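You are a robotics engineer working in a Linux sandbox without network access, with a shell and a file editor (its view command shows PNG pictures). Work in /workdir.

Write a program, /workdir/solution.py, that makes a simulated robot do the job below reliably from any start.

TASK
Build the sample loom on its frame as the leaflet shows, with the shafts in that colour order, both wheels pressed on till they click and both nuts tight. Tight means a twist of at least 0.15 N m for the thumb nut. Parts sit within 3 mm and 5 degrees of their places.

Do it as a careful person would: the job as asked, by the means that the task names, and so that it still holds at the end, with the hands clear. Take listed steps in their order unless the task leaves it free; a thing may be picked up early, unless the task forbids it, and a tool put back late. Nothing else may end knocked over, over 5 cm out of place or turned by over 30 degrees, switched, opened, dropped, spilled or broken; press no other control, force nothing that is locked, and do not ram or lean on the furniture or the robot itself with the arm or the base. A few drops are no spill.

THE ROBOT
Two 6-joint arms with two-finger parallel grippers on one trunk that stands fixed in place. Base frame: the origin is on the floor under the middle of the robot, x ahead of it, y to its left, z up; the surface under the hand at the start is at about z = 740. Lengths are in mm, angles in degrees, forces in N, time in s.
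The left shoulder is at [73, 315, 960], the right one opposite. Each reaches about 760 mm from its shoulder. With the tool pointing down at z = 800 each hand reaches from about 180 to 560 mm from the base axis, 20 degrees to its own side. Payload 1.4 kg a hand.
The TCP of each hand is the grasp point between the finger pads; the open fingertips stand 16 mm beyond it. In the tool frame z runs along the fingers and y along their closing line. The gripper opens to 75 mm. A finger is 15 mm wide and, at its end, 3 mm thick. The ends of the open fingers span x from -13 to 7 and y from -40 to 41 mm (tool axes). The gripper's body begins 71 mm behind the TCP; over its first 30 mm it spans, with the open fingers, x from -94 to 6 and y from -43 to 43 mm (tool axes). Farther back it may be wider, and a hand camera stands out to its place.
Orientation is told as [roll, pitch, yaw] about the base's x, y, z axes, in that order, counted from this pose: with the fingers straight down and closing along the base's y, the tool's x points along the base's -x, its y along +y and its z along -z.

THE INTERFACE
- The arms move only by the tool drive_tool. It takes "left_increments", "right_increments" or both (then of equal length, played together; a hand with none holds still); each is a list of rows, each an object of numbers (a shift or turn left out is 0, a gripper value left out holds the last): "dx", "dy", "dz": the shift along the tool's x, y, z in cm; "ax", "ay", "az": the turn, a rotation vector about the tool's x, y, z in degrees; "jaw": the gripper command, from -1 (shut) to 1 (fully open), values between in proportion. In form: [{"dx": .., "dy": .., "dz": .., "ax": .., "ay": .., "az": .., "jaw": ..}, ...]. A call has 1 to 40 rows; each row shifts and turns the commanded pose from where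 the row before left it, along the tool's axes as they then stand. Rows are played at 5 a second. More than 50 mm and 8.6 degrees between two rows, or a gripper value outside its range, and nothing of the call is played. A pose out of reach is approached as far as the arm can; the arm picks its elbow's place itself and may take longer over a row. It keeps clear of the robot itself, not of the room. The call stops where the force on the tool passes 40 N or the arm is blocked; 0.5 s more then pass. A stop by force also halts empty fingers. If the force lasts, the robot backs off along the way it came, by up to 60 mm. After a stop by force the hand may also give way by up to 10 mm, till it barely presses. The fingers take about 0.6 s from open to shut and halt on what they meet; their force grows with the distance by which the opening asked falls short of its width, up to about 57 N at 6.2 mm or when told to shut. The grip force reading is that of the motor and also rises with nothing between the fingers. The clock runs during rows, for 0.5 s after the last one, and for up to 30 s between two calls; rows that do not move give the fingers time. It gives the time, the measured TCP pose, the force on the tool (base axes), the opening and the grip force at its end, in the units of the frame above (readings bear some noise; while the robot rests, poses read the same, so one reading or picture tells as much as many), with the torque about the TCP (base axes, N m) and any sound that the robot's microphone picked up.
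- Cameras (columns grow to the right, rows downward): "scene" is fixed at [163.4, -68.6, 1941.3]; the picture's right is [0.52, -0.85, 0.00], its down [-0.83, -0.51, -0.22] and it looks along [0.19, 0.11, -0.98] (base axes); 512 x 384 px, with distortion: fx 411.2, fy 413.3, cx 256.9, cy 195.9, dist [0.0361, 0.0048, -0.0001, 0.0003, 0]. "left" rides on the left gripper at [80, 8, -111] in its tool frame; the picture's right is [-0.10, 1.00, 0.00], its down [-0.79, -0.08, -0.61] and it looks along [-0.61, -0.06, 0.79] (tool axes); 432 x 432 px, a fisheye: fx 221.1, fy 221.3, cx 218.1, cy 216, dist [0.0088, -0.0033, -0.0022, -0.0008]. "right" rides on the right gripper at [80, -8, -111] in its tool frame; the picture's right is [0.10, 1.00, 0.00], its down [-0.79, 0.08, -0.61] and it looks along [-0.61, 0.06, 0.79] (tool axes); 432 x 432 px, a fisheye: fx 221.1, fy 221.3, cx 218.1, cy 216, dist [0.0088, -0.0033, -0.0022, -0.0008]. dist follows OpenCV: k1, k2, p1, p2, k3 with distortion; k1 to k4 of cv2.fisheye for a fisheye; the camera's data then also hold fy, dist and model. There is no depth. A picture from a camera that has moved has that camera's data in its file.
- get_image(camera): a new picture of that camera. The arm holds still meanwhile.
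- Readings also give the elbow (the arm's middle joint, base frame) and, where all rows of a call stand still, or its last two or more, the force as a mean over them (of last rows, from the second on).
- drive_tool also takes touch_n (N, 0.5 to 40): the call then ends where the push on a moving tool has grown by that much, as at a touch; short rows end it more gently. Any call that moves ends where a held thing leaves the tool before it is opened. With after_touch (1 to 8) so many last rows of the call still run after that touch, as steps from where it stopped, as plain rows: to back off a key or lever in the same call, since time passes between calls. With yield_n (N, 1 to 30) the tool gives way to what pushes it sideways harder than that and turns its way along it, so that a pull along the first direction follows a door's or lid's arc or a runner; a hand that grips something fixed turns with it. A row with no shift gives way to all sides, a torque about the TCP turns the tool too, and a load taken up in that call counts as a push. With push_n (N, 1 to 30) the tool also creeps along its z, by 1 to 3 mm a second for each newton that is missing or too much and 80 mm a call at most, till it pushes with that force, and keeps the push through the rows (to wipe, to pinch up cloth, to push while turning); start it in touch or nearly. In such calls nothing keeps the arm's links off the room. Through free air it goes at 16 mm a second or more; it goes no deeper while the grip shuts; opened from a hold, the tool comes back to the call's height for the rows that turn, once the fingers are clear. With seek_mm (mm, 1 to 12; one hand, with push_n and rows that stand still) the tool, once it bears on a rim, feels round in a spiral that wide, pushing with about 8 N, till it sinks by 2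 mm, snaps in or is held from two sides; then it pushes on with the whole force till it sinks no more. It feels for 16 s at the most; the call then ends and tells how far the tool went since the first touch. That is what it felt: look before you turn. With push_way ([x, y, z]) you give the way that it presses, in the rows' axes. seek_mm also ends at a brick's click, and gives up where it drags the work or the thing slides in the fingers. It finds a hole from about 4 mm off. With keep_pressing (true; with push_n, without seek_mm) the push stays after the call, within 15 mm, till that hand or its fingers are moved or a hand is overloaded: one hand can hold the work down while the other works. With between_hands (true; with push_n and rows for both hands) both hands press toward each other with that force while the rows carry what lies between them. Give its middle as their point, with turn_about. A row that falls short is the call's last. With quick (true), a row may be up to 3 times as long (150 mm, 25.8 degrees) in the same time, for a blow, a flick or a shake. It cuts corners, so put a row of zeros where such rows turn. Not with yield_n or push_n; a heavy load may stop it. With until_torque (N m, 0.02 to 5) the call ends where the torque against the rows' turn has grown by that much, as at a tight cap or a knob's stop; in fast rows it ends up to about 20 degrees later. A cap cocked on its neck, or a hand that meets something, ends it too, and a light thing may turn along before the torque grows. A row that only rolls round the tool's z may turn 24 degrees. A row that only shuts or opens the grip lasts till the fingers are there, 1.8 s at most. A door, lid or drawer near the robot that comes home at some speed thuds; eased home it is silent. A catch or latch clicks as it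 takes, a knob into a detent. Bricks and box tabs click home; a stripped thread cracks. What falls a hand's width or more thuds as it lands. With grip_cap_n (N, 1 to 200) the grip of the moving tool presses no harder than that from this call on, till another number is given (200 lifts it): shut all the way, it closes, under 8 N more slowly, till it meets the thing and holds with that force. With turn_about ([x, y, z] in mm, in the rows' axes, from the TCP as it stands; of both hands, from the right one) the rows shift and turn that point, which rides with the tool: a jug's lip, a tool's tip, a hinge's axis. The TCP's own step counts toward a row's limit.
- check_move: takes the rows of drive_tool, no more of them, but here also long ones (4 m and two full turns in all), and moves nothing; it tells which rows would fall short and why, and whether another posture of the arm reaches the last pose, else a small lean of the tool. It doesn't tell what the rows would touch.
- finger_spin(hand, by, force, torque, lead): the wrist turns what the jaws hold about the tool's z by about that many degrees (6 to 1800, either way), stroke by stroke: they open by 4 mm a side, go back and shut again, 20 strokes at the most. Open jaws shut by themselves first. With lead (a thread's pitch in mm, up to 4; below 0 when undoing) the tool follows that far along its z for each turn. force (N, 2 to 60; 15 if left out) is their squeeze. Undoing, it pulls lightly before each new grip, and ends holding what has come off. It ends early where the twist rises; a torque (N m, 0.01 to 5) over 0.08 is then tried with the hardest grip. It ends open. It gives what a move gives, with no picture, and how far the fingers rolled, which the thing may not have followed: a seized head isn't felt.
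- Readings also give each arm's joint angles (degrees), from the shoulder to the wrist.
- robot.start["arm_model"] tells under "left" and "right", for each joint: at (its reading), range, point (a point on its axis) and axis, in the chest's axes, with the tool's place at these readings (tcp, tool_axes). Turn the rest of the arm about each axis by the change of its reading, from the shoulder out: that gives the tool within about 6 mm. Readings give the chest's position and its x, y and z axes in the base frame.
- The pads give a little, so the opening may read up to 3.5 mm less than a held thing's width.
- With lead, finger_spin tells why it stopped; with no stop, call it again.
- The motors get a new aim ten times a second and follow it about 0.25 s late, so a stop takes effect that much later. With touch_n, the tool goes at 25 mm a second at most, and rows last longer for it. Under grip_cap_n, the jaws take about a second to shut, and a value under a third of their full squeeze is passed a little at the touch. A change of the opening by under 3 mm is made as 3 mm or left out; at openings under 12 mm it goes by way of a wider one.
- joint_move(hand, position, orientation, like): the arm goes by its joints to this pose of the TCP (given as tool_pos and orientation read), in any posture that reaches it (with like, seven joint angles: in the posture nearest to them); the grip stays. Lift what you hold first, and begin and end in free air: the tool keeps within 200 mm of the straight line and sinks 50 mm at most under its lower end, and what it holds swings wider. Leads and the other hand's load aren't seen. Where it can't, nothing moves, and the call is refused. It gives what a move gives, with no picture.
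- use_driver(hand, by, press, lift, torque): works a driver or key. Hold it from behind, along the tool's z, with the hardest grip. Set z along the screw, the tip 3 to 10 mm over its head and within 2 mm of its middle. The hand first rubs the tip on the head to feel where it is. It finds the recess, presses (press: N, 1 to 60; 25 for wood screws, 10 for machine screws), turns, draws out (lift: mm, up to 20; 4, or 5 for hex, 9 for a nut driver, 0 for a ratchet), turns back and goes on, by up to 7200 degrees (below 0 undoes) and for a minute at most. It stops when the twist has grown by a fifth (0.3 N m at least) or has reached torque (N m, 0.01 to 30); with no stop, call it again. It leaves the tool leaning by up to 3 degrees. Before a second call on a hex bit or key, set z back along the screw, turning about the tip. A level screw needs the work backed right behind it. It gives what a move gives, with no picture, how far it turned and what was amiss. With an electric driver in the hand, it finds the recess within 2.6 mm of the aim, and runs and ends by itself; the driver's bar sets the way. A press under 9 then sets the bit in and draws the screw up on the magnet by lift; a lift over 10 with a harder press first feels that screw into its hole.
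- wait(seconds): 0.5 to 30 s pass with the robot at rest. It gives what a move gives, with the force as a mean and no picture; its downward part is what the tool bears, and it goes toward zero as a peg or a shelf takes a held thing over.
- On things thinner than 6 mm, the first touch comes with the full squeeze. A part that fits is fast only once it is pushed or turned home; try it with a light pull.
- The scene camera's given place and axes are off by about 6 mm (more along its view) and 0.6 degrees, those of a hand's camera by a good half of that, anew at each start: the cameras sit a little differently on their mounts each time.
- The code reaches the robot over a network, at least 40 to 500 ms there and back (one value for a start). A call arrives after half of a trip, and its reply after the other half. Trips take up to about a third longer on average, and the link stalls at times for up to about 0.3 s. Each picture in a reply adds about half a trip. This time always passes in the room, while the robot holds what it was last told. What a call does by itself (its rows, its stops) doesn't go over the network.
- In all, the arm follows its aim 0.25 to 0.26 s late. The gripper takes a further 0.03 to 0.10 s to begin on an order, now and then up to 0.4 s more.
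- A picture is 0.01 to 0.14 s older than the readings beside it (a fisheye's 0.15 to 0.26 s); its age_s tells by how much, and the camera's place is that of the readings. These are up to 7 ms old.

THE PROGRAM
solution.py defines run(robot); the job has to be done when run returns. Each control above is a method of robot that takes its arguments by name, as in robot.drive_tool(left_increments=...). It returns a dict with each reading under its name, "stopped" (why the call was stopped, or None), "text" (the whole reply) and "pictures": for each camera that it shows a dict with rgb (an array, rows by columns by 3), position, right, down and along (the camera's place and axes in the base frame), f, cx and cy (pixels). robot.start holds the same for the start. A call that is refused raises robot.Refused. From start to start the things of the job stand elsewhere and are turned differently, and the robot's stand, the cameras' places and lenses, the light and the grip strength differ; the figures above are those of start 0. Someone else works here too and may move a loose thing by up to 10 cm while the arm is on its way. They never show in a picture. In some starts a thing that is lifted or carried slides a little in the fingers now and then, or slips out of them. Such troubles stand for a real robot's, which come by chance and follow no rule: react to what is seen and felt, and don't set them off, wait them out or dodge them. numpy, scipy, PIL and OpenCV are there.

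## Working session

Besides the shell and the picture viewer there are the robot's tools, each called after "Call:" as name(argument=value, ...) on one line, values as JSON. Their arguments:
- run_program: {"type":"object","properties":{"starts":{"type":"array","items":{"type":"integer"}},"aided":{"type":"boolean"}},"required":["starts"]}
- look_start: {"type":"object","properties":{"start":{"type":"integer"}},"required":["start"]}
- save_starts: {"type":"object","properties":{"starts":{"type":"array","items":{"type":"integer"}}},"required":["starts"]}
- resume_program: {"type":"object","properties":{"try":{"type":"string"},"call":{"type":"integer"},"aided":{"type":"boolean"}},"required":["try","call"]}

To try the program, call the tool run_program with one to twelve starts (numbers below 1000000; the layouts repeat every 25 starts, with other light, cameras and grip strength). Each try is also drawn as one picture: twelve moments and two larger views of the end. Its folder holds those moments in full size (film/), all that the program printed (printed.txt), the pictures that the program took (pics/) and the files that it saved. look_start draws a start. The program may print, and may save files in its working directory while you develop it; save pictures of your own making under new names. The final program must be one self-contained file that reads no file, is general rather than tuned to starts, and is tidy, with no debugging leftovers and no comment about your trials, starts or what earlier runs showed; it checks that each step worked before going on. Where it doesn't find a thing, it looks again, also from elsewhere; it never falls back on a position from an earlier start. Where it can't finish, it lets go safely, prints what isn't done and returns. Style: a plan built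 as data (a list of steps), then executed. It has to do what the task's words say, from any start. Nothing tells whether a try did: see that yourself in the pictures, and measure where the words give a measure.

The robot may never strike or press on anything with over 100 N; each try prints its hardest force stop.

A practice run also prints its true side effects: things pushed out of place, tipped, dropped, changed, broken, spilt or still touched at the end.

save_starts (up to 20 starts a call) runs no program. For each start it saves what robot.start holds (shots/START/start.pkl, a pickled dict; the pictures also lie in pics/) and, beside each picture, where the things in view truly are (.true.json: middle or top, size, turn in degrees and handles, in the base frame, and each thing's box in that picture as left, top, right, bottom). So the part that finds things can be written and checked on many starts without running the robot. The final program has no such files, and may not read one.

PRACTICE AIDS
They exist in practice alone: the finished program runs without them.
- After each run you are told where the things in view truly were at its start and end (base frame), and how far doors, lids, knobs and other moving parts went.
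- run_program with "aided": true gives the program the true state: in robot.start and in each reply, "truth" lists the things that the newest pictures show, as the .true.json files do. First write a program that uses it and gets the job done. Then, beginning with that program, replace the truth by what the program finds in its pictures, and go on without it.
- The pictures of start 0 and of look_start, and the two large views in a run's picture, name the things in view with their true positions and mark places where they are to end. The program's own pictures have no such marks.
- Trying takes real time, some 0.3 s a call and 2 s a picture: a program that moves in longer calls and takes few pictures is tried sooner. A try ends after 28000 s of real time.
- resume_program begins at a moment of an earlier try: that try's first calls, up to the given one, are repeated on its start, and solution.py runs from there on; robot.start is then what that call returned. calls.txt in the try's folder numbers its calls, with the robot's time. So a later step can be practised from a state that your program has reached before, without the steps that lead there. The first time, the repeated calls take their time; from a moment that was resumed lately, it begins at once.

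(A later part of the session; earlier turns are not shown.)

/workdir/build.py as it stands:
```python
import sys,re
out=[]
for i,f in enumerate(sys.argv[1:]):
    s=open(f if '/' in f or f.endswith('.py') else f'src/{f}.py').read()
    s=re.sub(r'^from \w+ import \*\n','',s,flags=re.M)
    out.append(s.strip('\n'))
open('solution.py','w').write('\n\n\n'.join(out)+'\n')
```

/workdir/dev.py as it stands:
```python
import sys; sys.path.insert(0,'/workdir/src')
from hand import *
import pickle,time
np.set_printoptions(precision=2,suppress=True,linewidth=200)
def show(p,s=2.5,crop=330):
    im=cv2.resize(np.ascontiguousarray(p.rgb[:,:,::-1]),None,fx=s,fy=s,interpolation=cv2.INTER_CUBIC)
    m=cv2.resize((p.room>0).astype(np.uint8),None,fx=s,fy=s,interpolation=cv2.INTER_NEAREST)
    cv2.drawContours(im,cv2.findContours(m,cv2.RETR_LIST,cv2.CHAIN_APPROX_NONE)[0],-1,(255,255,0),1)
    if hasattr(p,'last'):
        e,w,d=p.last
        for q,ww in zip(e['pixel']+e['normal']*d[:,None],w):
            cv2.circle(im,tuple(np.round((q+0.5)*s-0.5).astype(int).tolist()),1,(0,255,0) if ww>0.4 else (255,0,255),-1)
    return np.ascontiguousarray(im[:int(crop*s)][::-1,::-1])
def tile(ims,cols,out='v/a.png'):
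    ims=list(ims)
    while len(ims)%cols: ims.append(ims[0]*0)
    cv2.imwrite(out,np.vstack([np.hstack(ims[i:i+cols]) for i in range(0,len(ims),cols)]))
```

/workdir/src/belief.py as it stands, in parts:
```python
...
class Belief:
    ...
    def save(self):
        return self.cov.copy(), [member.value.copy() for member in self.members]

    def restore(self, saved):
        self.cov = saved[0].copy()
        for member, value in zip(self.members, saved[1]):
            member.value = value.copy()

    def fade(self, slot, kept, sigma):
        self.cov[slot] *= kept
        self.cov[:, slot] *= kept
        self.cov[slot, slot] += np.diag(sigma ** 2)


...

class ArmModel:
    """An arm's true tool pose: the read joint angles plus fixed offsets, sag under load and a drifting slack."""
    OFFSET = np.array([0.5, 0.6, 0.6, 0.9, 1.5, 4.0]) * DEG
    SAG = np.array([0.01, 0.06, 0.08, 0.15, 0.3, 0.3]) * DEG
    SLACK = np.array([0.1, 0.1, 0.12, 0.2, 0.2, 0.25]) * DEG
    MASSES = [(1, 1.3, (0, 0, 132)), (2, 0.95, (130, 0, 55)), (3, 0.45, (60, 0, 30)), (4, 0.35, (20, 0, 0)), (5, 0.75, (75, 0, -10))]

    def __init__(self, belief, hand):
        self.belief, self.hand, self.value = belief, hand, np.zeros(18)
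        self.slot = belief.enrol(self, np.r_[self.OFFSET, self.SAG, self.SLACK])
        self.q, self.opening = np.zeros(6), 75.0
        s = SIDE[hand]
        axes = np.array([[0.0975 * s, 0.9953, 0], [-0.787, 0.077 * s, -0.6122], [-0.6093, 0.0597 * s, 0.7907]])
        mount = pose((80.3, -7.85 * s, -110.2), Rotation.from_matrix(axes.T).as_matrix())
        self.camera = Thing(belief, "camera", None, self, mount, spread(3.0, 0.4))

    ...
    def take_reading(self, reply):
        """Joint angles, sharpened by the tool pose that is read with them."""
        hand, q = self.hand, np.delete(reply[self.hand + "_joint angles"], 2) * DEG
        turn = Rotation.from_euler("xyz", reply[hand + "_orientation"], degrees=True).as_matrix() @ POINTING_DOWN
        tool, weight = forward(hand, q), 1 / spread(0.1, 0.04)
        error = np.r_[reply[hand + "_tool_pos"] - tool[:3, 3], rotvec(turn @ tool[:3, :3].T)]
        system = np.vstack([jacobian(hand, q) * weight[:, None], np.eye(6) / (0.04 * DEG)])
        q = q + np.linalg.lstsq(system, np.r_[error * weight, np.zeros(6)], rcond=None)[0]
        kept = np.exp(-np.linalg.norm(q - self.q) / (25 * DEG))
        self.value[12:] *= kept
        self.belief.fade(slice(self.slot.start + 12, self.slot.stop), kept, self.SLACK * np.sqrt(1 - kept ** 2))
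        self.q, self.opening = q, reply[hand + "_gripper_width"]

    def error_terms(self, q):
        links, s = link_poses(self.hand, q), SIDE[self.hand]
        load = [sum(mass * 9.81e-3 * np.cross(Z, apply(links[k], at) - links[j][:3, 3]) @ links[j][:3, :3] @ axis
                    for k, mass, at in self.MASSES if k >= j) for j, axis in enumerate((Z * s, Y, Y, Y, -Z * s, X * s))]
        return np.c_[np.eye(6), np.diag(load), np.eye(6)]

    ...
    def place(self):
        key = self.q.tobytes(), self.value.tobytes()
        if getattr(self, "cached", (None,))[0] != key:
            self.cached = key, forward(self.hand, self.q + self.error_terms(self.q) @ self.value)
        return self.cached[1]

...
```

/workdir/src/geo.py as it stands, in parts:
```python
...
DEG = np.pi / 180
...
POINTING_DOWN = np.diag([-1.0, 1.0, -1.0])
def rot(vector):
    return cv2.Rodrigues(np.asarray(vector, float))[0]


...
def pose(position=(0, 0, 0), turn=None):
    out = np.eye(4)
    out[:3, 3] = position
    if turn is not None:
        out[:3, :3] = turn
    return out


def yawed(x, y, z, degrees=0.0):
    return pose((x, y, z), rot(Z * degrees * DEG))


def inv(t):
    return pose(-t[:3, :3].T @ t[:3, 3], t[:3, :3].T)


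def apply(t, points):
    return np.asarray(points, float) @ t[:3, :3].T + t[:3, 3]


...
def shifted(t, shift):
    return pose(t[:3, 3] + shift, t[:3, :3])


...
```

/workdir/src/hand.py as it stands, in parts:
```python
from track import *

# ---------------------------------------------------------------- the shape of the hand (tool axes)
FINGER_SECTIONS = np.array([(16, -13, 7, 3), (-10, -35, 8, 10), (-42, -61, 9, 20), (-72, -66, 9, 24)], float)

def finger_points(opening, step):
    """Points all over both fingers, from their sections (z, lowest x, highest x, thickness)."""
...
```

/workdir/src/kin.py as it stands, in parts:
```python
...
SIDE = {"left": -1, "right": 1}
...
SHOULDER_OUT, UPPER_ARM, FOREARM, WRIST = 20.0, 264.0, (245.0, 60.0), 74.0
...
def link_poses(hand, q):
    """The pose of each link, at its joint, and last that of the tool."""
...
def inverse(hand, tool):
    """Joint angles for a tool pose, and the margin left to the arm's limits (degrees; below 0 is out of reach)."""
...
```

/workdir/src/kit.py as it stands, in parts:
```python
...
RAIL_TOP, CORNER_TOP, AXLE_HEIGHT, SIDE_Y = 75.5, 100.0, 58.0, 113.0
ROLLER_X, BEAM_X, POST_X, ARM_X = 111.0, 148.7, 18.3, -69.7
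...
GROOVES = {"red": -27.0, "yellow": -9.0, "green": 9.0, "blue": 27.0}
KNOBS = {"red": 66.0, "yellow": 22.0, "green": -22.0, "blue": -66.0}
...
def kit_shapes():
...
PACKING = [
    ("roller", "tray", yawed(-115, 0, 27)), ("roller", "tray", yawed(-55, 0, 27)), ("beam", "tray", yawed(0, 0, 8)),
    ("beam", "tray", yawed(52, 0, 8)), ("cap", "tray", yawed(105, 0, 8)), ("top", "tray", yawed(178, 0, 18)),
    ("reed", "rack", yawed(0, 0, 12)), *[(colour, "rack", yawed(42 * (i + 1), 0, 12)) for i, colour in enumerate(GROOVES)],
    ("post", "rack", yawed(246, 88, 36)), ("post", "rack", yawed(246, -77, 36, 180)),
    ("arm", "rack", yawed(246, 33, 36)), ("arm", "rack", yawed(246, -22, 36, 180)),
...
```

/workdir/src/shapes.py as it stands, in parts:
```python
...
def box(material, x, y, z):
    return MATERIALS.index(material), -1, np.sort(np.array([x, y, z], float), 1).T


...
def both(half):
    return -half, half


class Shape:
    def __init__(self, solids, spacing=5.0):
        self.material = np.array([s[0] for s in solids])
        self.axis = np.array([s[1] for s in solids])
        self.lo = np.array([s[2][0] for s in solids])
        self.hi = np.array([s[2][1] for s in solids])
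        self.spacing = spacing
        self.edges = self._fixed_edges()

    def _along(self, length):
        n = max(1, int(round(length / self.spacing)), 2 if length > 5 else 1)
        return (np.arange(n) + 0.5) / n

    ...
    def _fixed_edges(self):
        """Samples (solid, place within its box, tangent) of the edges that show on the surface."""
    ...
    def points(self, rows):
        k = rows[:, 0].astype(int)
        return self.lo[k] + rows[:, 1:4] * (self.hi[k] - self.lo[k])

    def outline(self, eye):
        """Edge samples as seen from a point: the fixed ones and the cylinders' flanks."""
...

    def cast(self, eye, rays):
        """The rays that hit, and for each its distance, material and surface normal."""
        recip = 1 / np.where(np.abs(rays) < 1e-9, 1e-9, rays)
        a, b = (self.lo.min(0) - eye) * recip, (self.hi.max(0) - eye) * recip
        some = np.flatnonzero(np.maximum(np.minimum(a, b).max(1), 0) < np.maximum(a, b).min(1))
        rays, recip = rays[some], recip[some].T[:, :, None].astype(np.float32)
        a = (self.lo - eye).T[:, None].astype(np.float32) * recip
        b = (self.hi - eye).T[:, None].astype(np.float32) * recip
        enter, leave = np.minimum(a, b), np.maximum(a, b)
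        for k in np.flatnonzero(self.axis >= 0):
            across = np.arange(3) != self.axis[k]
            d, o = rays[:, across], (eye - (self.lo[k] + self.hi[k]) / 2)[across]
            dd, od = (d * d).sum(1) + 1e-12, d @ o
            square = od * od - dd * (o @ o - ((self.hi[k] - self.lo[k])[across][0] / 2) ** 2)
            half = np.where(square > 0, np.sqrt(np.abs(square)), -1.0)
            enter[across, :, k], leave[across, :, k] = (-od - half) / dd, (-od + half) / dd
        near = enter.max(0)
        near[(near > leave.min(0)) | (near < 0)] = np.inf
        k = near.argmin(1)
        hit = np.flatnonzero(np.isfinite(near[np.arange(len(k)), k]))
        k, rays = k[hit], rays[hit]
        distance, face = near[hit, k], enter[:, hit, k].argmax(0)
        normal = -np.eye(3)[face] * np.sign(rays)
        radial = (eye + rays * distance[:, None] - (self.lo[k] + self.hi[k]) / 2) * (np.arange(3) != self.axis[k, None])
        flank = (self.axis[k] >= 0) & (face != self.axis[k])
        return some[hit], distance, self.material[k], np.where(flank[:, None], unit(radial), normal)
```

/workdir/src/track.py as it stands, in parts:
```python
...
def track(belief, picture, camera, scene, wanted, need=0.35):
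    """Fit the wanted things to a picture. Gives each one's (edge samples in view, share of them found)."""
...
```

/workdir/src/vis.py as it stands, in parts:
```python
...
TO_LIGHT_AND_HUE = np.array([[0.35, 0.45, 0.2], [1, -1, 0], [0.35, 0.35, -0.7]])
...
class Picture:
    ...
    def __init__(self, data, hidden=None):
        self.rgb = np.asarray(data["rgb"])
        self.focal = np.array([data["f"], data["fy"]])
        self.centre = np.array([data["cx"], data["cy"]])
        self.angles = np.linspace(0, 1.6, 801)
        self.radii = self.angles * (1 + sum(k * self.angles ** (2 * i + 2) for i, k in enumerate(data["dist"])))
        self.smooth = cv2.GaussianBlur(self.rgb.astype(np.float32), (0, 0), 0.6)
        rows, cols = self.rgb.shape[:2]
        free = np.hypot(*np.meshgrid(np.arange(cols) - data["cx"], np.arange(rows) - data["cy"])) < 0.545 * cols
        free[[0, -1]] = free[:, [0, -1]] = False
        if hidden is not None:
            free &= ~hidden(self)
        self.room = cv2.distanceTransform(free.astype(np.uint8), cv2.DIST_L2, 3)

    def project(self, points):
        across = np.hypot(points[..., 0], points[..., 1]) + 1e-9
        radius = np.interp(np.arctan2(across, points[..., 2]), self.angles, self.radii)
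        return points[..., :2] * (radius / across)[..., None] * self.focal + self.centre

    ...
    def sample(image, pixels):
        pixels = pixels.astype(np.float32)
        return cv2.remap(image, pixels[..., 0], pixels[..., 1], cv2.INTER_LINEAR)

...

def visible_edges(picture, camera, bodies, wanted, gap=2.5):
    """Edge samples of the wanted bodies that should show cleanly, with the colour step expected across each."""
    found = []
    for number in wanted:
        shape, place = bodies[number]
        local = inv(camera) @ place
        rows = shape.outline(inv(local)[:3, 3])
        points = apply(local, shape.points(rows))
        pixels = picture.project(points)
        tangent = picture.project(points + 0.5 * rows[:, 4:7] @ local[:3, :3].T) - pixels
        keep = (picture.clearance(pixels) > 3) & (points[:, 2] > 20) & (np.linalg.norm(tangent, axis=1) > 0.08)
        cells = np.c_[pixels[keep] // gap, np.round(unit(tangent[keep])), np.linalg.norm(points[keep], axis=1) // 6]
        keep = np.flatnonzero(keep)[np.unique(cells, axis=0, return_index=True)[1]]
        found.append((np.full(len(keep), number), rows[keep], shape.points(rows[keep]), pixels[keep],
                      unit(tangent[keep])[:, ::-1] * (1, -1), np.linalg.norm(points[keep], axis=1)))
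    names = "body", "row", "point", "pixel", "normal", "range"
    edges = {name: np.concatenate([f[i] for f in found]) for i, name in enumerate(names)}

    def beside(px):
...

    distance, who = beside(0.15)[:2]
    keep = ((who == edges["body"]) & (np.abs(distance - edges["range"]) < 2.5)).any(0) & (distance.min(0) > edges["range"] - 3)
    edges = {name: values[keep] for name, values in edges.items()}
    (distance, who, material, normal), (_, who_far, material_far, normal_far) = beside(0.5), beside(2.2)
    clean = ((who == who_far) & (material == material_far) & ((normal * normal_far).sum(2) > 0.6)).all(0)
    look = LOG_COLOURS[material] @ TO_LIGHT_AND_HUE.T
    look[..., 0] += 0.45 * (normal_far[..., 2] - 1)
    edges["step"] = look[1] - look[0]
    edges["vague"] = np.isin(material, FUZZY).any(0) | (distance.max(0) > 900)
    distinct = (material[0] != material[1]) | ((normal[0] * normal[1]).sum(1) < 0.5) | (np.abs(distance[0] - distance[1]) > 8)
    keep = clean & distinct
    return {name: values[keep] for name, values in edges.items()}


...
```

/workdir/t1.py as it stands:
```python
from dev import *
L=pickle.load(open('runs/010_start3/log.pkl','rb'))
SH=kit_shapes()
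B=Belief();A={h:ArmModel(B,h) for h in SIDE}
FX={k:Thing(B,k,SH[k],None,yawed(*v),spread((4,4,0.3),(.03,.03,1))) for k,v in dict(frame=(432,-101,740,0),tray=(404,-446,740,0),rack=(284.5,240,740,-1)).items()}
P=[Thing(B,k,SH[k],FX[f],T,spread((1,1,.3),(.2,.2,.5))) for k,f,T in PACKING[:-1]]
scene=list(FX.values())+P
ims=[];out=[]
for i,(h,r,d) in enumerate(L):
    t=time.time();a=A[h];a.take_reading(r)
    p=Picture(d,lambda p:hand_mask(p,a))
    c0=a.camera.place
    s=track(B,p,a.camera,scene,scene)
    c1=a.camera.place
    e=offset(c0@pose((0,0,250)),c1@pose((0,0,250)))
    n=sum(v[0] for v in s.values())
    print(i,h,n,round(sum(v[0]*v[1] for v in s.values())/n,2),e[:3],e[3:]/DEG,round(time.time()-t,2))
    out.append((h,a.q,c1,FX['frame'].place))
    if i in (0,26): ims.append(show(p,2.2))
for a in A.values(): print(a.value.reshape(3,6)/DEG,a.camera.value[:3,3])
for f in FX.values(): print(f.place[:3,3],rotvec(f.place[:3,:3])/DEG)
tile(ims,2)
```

```bash
cd /workdir && python3 - <<'EOF'
s=open('src/belief.py').read()
a=s.index('class ArmModel');b=s.index('    MASSES')
s=s[:a]+'''class ArmModel:
    """An arm's true tool pose: the read joint angles plus fixed offsets, sag under load, backlash and a drifting slack."""
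    USUAL = np.array([[0] * 6, [0, 0.055, 0.05, 0.2, 0.35, 0], [-0.11, 0, 0, 0, -0.06, 0], [0] * 6]) * DEG
    DOUBT = np.array([[0.5, 0.7, 0.7, 0.9, 1.5, 4.0], [0.01, 0.025, 0.04, 0.12, 0.25, 0.1],
                      [0.05, 0.01, 0.01, 0.03, 0.05, 0.04], [0.07, 0.06, 0.07, 0.14, 0.15, 0.15]]) * DEG
'''+s[b:]
s=s.replace("belief, hand, np.zeros(18)","belief, hand, self.USUAL.ravel()").replace("np.r_[self.OFFSET, self.SAG, self.SLACK])","self.DOUBT.ravel())")
s=s.replace("self.q, self.opening = np.zeros(6), 75.0","self.q, self.play, self.opening, self.cached = np.zeros(6), np.zeros(6), 75.0, (None, None)")
s=s.replace('''        self.value[12:] *= kept
        self.belief.fade(slice(self.slot.start + 12, self.slot.stop), kept, self.SLACK * np.sqrt(1 - kept ** 2))
''','''        self.value = self.value * np.repeat([1, 1, 1, kept], 6)
        self.belief.fade(slice(self.slot.stop - 6, self.slot.stop), kept, self.DOUBT[3] * np.sqrt(1 - kept ** 2))
        self.play = np.clip(self.play + (q - self.q) / (0.11 * DEG), -1, 1)
''')
s=s.replace("np.diag(load), np.eye(6)]","np.diag(load), np.diag(self.play), np.eye(6)]").replace('getattr(self, "cached", (None,))[0]','self.cached[0]')
open('src/belief.py','w').write(s)
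s=open('src/shapes.py').read()
s=s.replace('''    def cast(self, eye, rays):''','''    def distance(self, points):
        """From each point to the surface (below 0 inside)."""
        d = np.abs(points[:, None] - (self.lo + self.hi) / 2) - (self.hi - self.lo) / 2
        for k in np.flatnonzero(self.axis >= 0):
            across, radius = np.arange(3) != self.axis[k], (self.hi[k] - self.lo[k])[self.axis[k] - 1] / 2
            d[:, k, across] = np.c_[np.linalg.norm(d[:, k, across] + radius, axis=1) - radius, np.full(len(d), -1e3)]
        return (np.linalg.norm(np.maximum(d, 0), axis=2) + np.minimum(d.max(2), 0)).min(1)

    def cast(self, eye, rays):''')
s=s.replace('''        self.edges = self._fixed_edges()
''','''        self.edges = self._fixed_edges()
        self.bounds = np.array([self.lo.min(0), self.hi.max(0)])
        skin = self.points(self.outline(np.array([900.0, 1, 1])))
        self.skin = skin[np.unique(np.round(skin / 7), axis=0, return_index=True)[1]]
''')
open('src/shapes.py','w').write(s)
EOF
cat >> src/hand.py <<'EOF'


HAND_BALLS = np.array([(x, y, -86, 18) for x in (-79, -56, -32, -9) for y in (-28, 0, 28)]
                      + [(-44, 0, z, 33) for z in (-120, -143)] + [(x, 0, -118, 13) for x in (-5, 15, 35, 55)]
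                      + [(83, y, -117, 23) for y in both(10)], float)
STAND = Shape([box("black", (-200, 110), both(360), (0, 895))], 200)


def as_balls(points, radius=0.0):
    return np.c_[points, np.full(len(points), radius)]


def moved_balls(t, balls):
    return np.c_[apply(t, balls[:, :3]), balls[:, 3]]


@functools.lru_cache(maxsize=None)
def hand_balls(opening):
    return np.vstack([as_balls(np.vstack(finger_points(opening, 8))), HAND_BALLS])


def arm_balls(hand, q, opening):
    """Balls (x, y, z, radius) that cover the hand, the wrist and the forearm."""
    links = link_poses(hand, q)
    forearm = as_balls(np.linspace((30, 0, 50), (215, 0, 60), 6), 36)
    wrist = as_balls(np.linspace((0, 0, 0), (WRIST, 0, 0), 3), 48)
    return np.vstack([moved_balls(links[-1], hand_balls(round(opening))), moved_balls(links[3], wrist), moved_balls(links[2], forearm)])


def clearance(balls, bodies, enough=30.0):
    """The least gap between the balls and the bodies (shape, pose); no more than enough."""
    least = enough
    for shape, place in bodies:
        local = apply(inv(place), balls[:, :3])
        near = np.maximum(shape.bounds[0] - local, local - shape.bounds[1]).max(1) - balls[:, 3] < least
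        if near.any():
            least = min(least, (shape.distance(local[near]) - balls[near, 3]).min())
    return least
EOF
sed -i 's/^from track import \*/from track import *\nimport functools/' src/hand.py
cat > t4.py <<'EOF'
from dev import *
import json
SH=kit_shapes()
LAY={}
for s in range(25):
    T=[t for c in ('scene','left','right') for t in json.load(open(f'shots/{s}/pics/000_{c}.true.json'))['things']]
    b=min([t['centre'] for t in T if t['name']=='cross beam']);r=[t for t in T if t['name']=='reed'][0]
    LAY[s]=dict(tray=yawed(b[0],b[1],740),frame=yawed(b[0]+29,b[1]+345,740),rack=yawed(*r['centre'][:2],740,r['yaw']+90))
TABLE=(Shape([box('table',(150,1500),both(1500),(700,740))],500),np.eye(4))
def grip(point,closing,angle):
    y=np.array(closing,float);z=-Z if abs(y[2])<.5 else X;R=np.c_[np.cross(y,z),y,z]
    return pose(point,R@rot(Y*angle*DEG))
def spins(axis,step): return [pose(turn=rot(axis*a*DEG)) for a in range(0,360,step)]
SITES={'roller':[((0,y,0),X,30) for y in (0,)],'wheel':[((0,0,0),X,48)],'beam':[((0,y,10),X,22) for y in (0,-40,40,-80,80)],
 'post':[((0,0,z),Y,24) for z in (125,)],'top':[((0,y,7),Y,41) for y in (-107.5,107.5)]+[((x,0,7),X,13) for x in (-44.5,44.5)],
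 'nut':[((0,0,z),Y,26) for z in (10,15)],'arm':[((0,0,80),Y,24),((0,0,80),X,26)],'reed':[((0,y,88),X,8) for y in (0,-40,40,-80,80)],'cap':[((0,0,30),X,12)]+[((0,y,12),X,24) for y in (-60,60)]}
for c,y in KNOBS.items(): SITES[c]=[((0,y,176),Y,24)]
SYM={'roller':spins(Y,15),'wheel':spins(Y,15),'nut':spins(Z,15)}
STEPS=[(0,yawed(-ROLLER_X,0,AXLE_HEIGHT),50),(1,yawed(ROLLER_X,0,AXLE_HEIGHT),50),(15,yawed(-ROLLER_X,-136,AXLE_HEIGHT),0),(16,yawed(ROLLER_X,-136,AXLE_HEIGHT),0),
(2,yawed(-BEAM_X,0,100),25),(3,yawed(BEAM_X,0,100),25),(11,yawed(POST_X,113,RAIL_TOP),35),(12,yawed(POST_X,-113,RAIL_TOP,180),35)]+[(7+i,yawed(POST_X+x,0,RAIL_TOP),155) for i,x in list(enumerate(GROOVES.values()))[::-1]]+[
(5,yawed(POST_X,0,RAIL_TOP+145),55),(17,yawed(POST_X,113,RAIL_TOP+157),25),(18,yawed(POST_X,-113,RAIL_TOP+157),25),(13,yawed(ARM_X,113,RAIL_TOP),35),(14,yawed(ARM_X,-113,RAIL_TOP,180),35),(6,yawed(ARM_X,0,RAIL_TOP),105),(4,yawed(ARM_X,0,RAIL_TOP+95),25)]
def ok(h,T,lift,w,obs):
    m=99
    for t in (T,shifted(T,Z*lift)):
        q,mm=inverse(h,t);m=min(m,mm)
        if m<4: return False
    for t in (T,shifted(T,Z*lift)):
        if clearance(arm_balls(h,inverse(h,t)[0],min(75,w+16)),obs,5)<2.5: return False
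    return True
def rng(a): return f'{min(a)}..{max(a)}({len(a)})' if a else '-'
if __name__=='__main__':
  for s in eval(sys.argv[1]):
    F=LAY[s];print('start',s,F['frame'][:2,3],F['rack'][:2,3])
    parts=[(SH[k],F[f]@T) for k,f,T in PACKING];fix=[(SH[k],T) for k,T in F.items()]+[TABLE,(STAND,np.eye(4))]
    for n,goal,lift in STEPS:
        k=PACKING[n][0];obs=fix+parts[:n]+parts[n+1:];goal=F['frame']@goal;line=''
        for h in SIDE:
            pk=[];pl=[];bo=[]
            for pt,cl,w in SITES[k]:
                for sg in (1,-1):
                    for a in range(-120,121,10):
                        g=grip(pt,cl*sg,a)
                        if clearance(moved_balls(g,hand_balls(w+3)),[(SH[k],np.eye(4))],5)<0.5: continue
                        u=any(ok(h,parts[n][1]@S@g,40,w,obs) for S in SYM.get(k,[np.eye(4)]))
                        v=any(ok(h,goal@S@g,lift,w,obs) for S in SYM.get(k,[np.eye(4)]))
                        if u: pk.append(a)
                        if v: pl.append(a)
                        if u and v: bo.append(a)
            line+=f' {h[0]}: {len(pk)}/{len(pl)}/{rng(bo)}'
        print('  ',k,n,line)
        parts[n]=(SH[k],goal)
EOF
python3 t1.py | tail -14 | cut -c1-150; time python3 t4.py "[3,11,1,12,10,24]"
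```

```text
38 left 2226 0.74 [-0.1   1.39  0.35] [-0.17 -0.14 -0.04] 0.18
39 left 1446 0.75 [ 0.68  0.11 -0.31] [0.02 0.13 0.03] 0.12
40 left 2274 0.73 [0.46 2.22 0.11] [-0.25  0.02 -0.23] 0.33
41 left 2220 0.7 [-0.44 -2.3  -0.07] [ 0.22 -0.04  0.22] 0.29
42 left 2189 0.76 [ 0.92 -0.76 -0.49] [ 0.11  0.32 -0.06] 0.17
43 left 1885 0.73 [-1.05  0.62 -0.24] [-0.05 -0.22 -0.05] 0.14
44 left 2398 0.75 [ 1.18 -0.14 -0.12] [0.03 0.16 0.01] 0.19
45 left 1449 0.7 [-1.   -0.89 -0.27] [ 0.16 -0.21  0.07] 0.12
46 left 1700 0.72 [0.87 2.21 0.1 ] [-0.32  0.08  0.  ] 0.29
47 left 1640 0.73 [-0.13  1.    0.43] [-0.11 -0.03 -0.14] 0.13
48 left 2016 0.72 [-0.15 -0.86  0.16] [ 0.11  0.04 -0.06] 0.14
49 left 1326 0.68 [ 1.41  2.04 -0.34] [-0.3   0.3   0.15] 0.23
50 left 2896 0.73 [ 1.07 -0.96  0.33] [0.07 0.25 0.08] 0.2
51 left 1215 0.76 [-0.33 -0.19 -0.29] [ 0.15 -0.03  0.1 ] 0.1
start 3 [ 433. -100.] [284. 240.]
   roller 0  l: 0/4/- r: 0/9/-
   roller 1  l: 0/4/- r: 2/9/0..0(2)
   wheel 15  l: 0/0/- r: 0/0/-
   wheel 16  l: 0/0/- r: 2/0/-
   beam 2  l: 0/26/- r: 0/55/-
   beam 3  l: 0/1/- r: 0/3/-
   post 11  l: 6/8/-60..-20(5) r: 0/7/-
   post 12  l: 4/2/- r: 0/9/-
   blue 10  l: 5/2/- r: 0/6/-
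   green 9  l: 6/3/- r: 0/6/-
   yellow 8  l: 6/4/- r: 0/5/-
   red 7  l: 8/4/-60..-60(1) r: 0/5/-
   top 5  l: 0/0/- r: 0/4/-
   nut 17  l: 2/6/- r: 0/6/-
   nut 18  l: 2/6/- r: 0/6/-
   arm 13  l: 22/7/-80..-30(6) r: 0/7/-
   arm 14  l: 23/3/-80..-70(2) r: 0/8/-
   reed 6  l: 80/0/- r: 13/0/-
   cap 4  l: 0/0/- r: 0/0/-
start 11 [ 485. -135.] [342. 174.]
   roller 0  l: 0/6/- r: 0/10/-
   roller 1  l: 0/0/- r: 2/10/0..0(2)
   wheel 15  l: 0/0/- r: 1/0/-
   wheel 16  l: 0/0/- r: 1/0/-
   beam 2  l: 0/15/- r: 0/64/-
   beam 3  l: 0/0/- r: 0/0/-
   post 11  l: 4/6/-60..-40(3) r: 0/7/-
   post 12  l: 2/0/- r: 0/9/-
   blue 10  l: 4/0/- r: 0/6/-
   green 9  l: 5/3/- r: 0/6/-
   yellow 8  l: 6/3/- r: 0/5/-
   red 7  l: 8/4/-70..-70(1) r: 3/5/-90..-80(2)
   top 5  l: 0/0/- r: 0/2/-
   nut 17  l: 2/8/- r: 0/6/-
   nut 18  l: 0/6/- r: 0/6/-
   arm 13  l: 6/9/-80..-30(6) r: 0/7/-
   arm 14  l: 6/2/-80..-80(1) r: 1/8/-80..-80(1)
   reed 6  l: 77/0/- r: 11/0/-
   cap 4  l: 0/0/- r: 0/0/-
start 1 [485. -35.] [355. 294.]
   roller 0  l: 0/5/- r: 0/5/-
   roller 1  l: 0/5/- r: 2/7/0..0(2)
   wheel 15  l: 0/0/- r: 1/0/-
   wheel 16  l: 0/0/- r: 1/0/-
   beam 2  l: 0/30/- r: 0/45/-
   beam 3  l: 0/0/- r: 0/0/-
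   post 11  l: 4/7/-60..-30(4) r: 0/5/-
   post 12  l: 3/3/- r: 0/8/-
   blue 10  l: 4/3/- r: 0/5/-
   green 9  l: 5/4/- r: 0/5/-
   yellow 8  l: 6/4/- r: 0/5/-
   red 7  l: 9/5/-80..-60(3) r: 0/4/-
   top 5  l: 0/0/- r: 0/3/-
   nut 17  l: 2/6/- r: 0/6/-
   nut 18  l: 0/6/- r: 0/6/-
   arm 13  l: 6/11/-80..-30(6) r: 0/7/-
   arm 14  l: 6/5/-80..-50(4) r: 0/11/-
   reed 6  l: 81/0/- r: 3/0/-
   cap 4  l: 0/0/- r: 0/0/-
start 12 [ 435. -185.] [283. 128.]
   roller 0  l: 0/3/- r: 0/11/-
   roller 1  l: 0/0/- r: 1/12/0..0(1)
   wheel 15  l: 0/0/- r: 1/0/-
   wheel 16  l: 0/0/- r: 1/0/-
   beam 2  l: 0/17/- r: 0/68/-
   beam 3  l: 0/0/- r: 0/0/-
   post 11  l: 6/6/-60..-40(3) r: 0/8/-
   post 12  l: 3/0/- r: 1/9/-50..-50(1)
   blue 10  l: 4/0/- r: 2/6/-50..-40(2)
   green 9  l: 5/2/- r: 2/6/-50..-40(2)
   yellow 8  l: 6/2/- r: 1/6/-50..-50(1)
   red 7  l: 9/3/- r: 6/6/-90..-60(4)
   top 5  l: 0/0/- r: 0/3/-
   nut 17  l: 2/8/- r: 0/6/-
   nut 18  l: 0/4/- r: 0/6/-
   arm 13  l: 25/9/-80..-30(7) r: 2/6/-80..-70(2)
   arm 14  l: 21/0/- r: 4/6/-60..-50(2)
   reed 6  l: 68/0/- r: 21/0/-
   cap 4  l: 0/0/- r: 0/0/-
start 10 [385.  15.] [244. 327.]
   roller 0  l: 0/5/- r: 0/5/-
   roller 1  l: 0/6/- r: 2/5/0..0(1)
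   wheel 15  l: 0/0/- r: 1/0/-
   wheel 16  l: 0/0/- r: 1/0/-
   beam 2  l: 0/37/- r: 0/38/-
   beam 3  l: 0/16/- r: 0/18/-
   post 11  l: 6/9/-60..-10(6) r: 0/5/-
   post 12  l: 5/6/-50..-40(2) r: 0/9/-
   blue 10  l: 6/5/- r: 0/5/-
   green 9  l: 6/4/- r: 0/5/-
   yellow 8  l: 7/5/-50..-50(1) r: 0/4/-
   red 7  l: 9/6/-70..-40(4) r: 0/3/-
   top 5  l: 0/1/- r: 0/1/-
   nut 17  l: 2/6/- r: 0/4/-
   nut 18  l: 2/6/- r: 0/6/-
   arm 13  l: 28/11/-80..-30(6) r: 0/13/-
   arm 14  l: 27/10/-80..-30(6) r: 0/10/-
   reed 6  l: 74/0/- r: 4/0/-
   cap 4  l: 0/0/- r: 0/0/-
start 24 [ 385. -135.] [238. 171.]
   roller 0  l: 0/4/- r: 0/10/-
   roller 1  l: 0/4/- r: 1/11/0..0(1)
   wheel 15  l: 0/0/- r: 1/0/-
   wheel 16  l: 0/0/- r: 0/0/-
   beam 2  l: 0/20/- r: 0/58/-
   beam 3  l: 0/0/- r: 0/50/-
   post 11  l: 6/8/-60..-20(5) r: 0/9/-
   post 12  l: 5/1/- r: 2/9/-50..-40(2)
   blue 10  l: 5/2/- r: 2/6/-50..-40(2)
   green 9  l: 6/3/- r: 1/6/-50..-50(1)
   yellow 8  l: 7/3/- r: 0/6/-
   red 7  l: 8/4/-60..-60(1) r: 0/6/-
   top 5  l: 0/0/- r: 0/4/-
   nut 17  l: 2/6/- r: 0/6/-
   nut 18  l: 2/6/- r: 0/6/-
   arm 13  l: 29/7/-80..-30(6) r: 3/6/-80..-70(2)
   arm 14  l: 26/2/-80..-80(1) r: 4/7/-60..-50(2)
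   reed 6  l: 71/0/- r: 17/0/-
   cap 4  l: 0/0/- r: 0/0/-Traceback (most recent call last):
  File "/workdir/t1.py", line 20, in <module>
    for a in A.values(): print(a.value.reshape(3,6)/DEG,a.camera.value[:3,3])
                               ~~~~~~~~~~~~~~~^^^^^
ValueError: cannot reshape array of size 24 into shape (3,6)

real	0m46.361s
user	0m46.505s
sys	0m0.048s
```

```bash
cd /workdir && python3 - <<'EOF'
s=open('src/vis.py').read()
s=s.replace('''    edges["step"] = look[1] - look[0]
''','''    edges["step"], edges["look"], edges["who"] = look[1] - look[0], look.swapaxes(0, 1), who.T
''')
open('src/vis.py','w').write(s)
s=open('src/hand.py').read()
s=s.replace('''FINGER_SECTIONS = np.array([(16, -13, 7, 3), (-10, -35, 8, 10), (-42, -61, 9, 20), (-72, -66, 9, 24)], float)''','''FINGER_SECTIONS = np.array([(16, -13, 7, 3), (-10, -35, 8, 11), (-42, -61, 8, 23), (-54, -63, 8, 27), (-72, -66, 6, 14)], float)''')
open('src/hand.py','w').write(s)
EOF
cat > src/search.py <<'EOF'
from hand import *

# ---------------------------------------------------------------- looking for a thing over a wide area
def outline_scores(picture, camera, edges, points, shifts):
    """How well the picture shows these edge samples (at points in the room) when moved by each shift."""
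    pixels = picture.project(apply(inv(camera), points + shifts[:, None]))
    sides = np.stack([picture.sample(picture.coarse, pixels + s * edges["normal"]) for s in both(2.2)], 2)
    step = sides[:, :, 1] - sides[:, :, 0]
    strength = (step * step * (1, 3, 3)).sum(2)
    own = edges["who"] >= 0
    misfit = ((((sides - edges["look"]) / (0.7, 0.16, 0.2)) ** 2).sum(3) * own).sum(2) / own.sum(1)
    in_view = picture.clearance(pixels) > 2
    return (in_view * strength / (strength + 0.25 ** 2) / (1 + (misfit / 4) ** 2)).sum(1) / np.maximum(in_view.sum(1), 0.7 * len(points))


def likely_places(picture, camera, root, group, stances, region, count):
    """The best places for root, with its group, from stances (poses over the origin) shifted within the region."""
    found, rng, cell = [], np.random.default_rng(0), 90.0
    kept = root.parent, root.value
    fine = np.stack(np.meshgrid(*[np.arange(-cell / 2, cell / 2, 5.0)] * 2, [0]), -1).reshape(-1, 3)
    for x in np.arange(region[0][0], region[0][1], cell) + cell / 2:
        for y in np.arange(region[1][0], region[1][1], cell) + cell / 2:
            for stance in stances:
                root.parent, root.value = None, shifted(stance, (x, y, 0))
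                bodies = [(t.shape, t.place) for t in group]
                edges = visible_edges(picture, camera, bodies, range(len(group)), 4.0, clip=False)
                some = rng.permutation(len(edges["body"]))[:110]
                if len(some) >= 8:
                    edges = {name: values[some] for name, values in edges.items()}
                    points = np.array([apply(bodies[b][1], p) for b, p in zip(edges["body"], edges["point"])])
                    scores = outline_scores(picture, camera, edges, points, fine)
                    found += [(scores[i], shifted(root.value, fine[i])) for i in np.argsort(-scores)[:6]]
    root.parent, root.value = kept
    best = []
    for score, place in sorted(found, key=lambda f: -f[0]):
        if len(best) < count and all(np.abs(apply(place, root.shape.bounds) - apply(b, root.shape.bounds)).max() > 12 for b in best):
            best.append(place)
    return best


def search(belief, picture, camera, scene, root, group, stances, region, sigma, need):
    """Put root where the picture shows it best. Tells whether that is good enough."""
    before, parent, results = belief.save(), root.parent, []
    for place in likely_places(picture, camera.place, root, group, stances, region, 6):
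        root.put(None, place, sigma(place))
        seen = np.array(list(track(belief, picture, camera, scene, group, need).values()))
        share = seen[:, 0] @ seen[:, 1] / (seen[:, 0].sum() + 4)
        results.append((share, belief.save()))
        belief.restore(before)
    picture.shares = sorted(round(r[0], 2) for r in results)
    share, state = max(results, key=lambda r: r[0], default=(0, None))
    if share < need:
        root.parent = parent
        return False
    belief.restore(state)
    return True
EOF
python3 - <<'EOF'
s=open('/workdir/src/vis.py').read()
s=s.replace("def visible_edges(picture, camera, bodies, wanted, gap=2.5):","def visible_edges(picture, camera, bodies, wanted, gap=2.5, clip=True):")
s=s.replace("keep = (picture.clearance(pixels) > 3) &","keep = ((picture.clearance(pixels) > 3) | (not clip)) &")
s=s.replace('''        rows, cols = self.rgb.shape[:2]
''','''        self.coarse = (np.log(cv2.GaussianBlur(self.smooth, (0, 0), 0.9) + 12) @ TO_LIGHT_AND_HUE.T).astype(np.float32)
        rows, cols = self.rgb.shape[:2]
''')
open('/workdir/src/vis.py','w').write(s)
EOF
cat > e2.py <<'EOF'
import pickle
def ori(T): return Rotation.from_matrix(T[:3,:3]@POINTING_DOWN.T).as_euler('xyz',degrees=True).tolist()
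def tl(p,yaw,tilt): return pose(p,rot(Z*yaw*DEG)@rot(Y*-tilt*DEG)@POINTING_DOWN)
def run(robot):
    LOG=[]
    import os; print(os.getcwd(),os.path.exists('/workdir/dims.json'),os.cpu_count())
    def jm(h,T):
        try: return robot.joint_move(hand=h,position=T[:3,3].tolist(),orientation=ori(T))
        except robot.Refused as e: print('refused',h,T[:3,3],e)
    def pic(h):
        r=robot.wait(seconds=0.5); LOG.append((h,r,robot.get_image(camera=h)['pictures'][h]))
    for h,views in (('right',[((450,-100,1010),20,15),((470,-430,980),-10,15),((560,-430,950),-10,30),((640,-200,1000),10,62),((300,-450,1000),0,10)]),('left',[((440,220,1040),-10,15),((560,120,1030),-15,35),((420,-30,1030),-35,25)])):
        for v in views:
            if jm(h,tl(*v)): pic(h)
    pickle.dump(LOG,open('log.pkl','wb'))
EOF
python3 build.py geo kin e2.py
```

```text
(no output)
```

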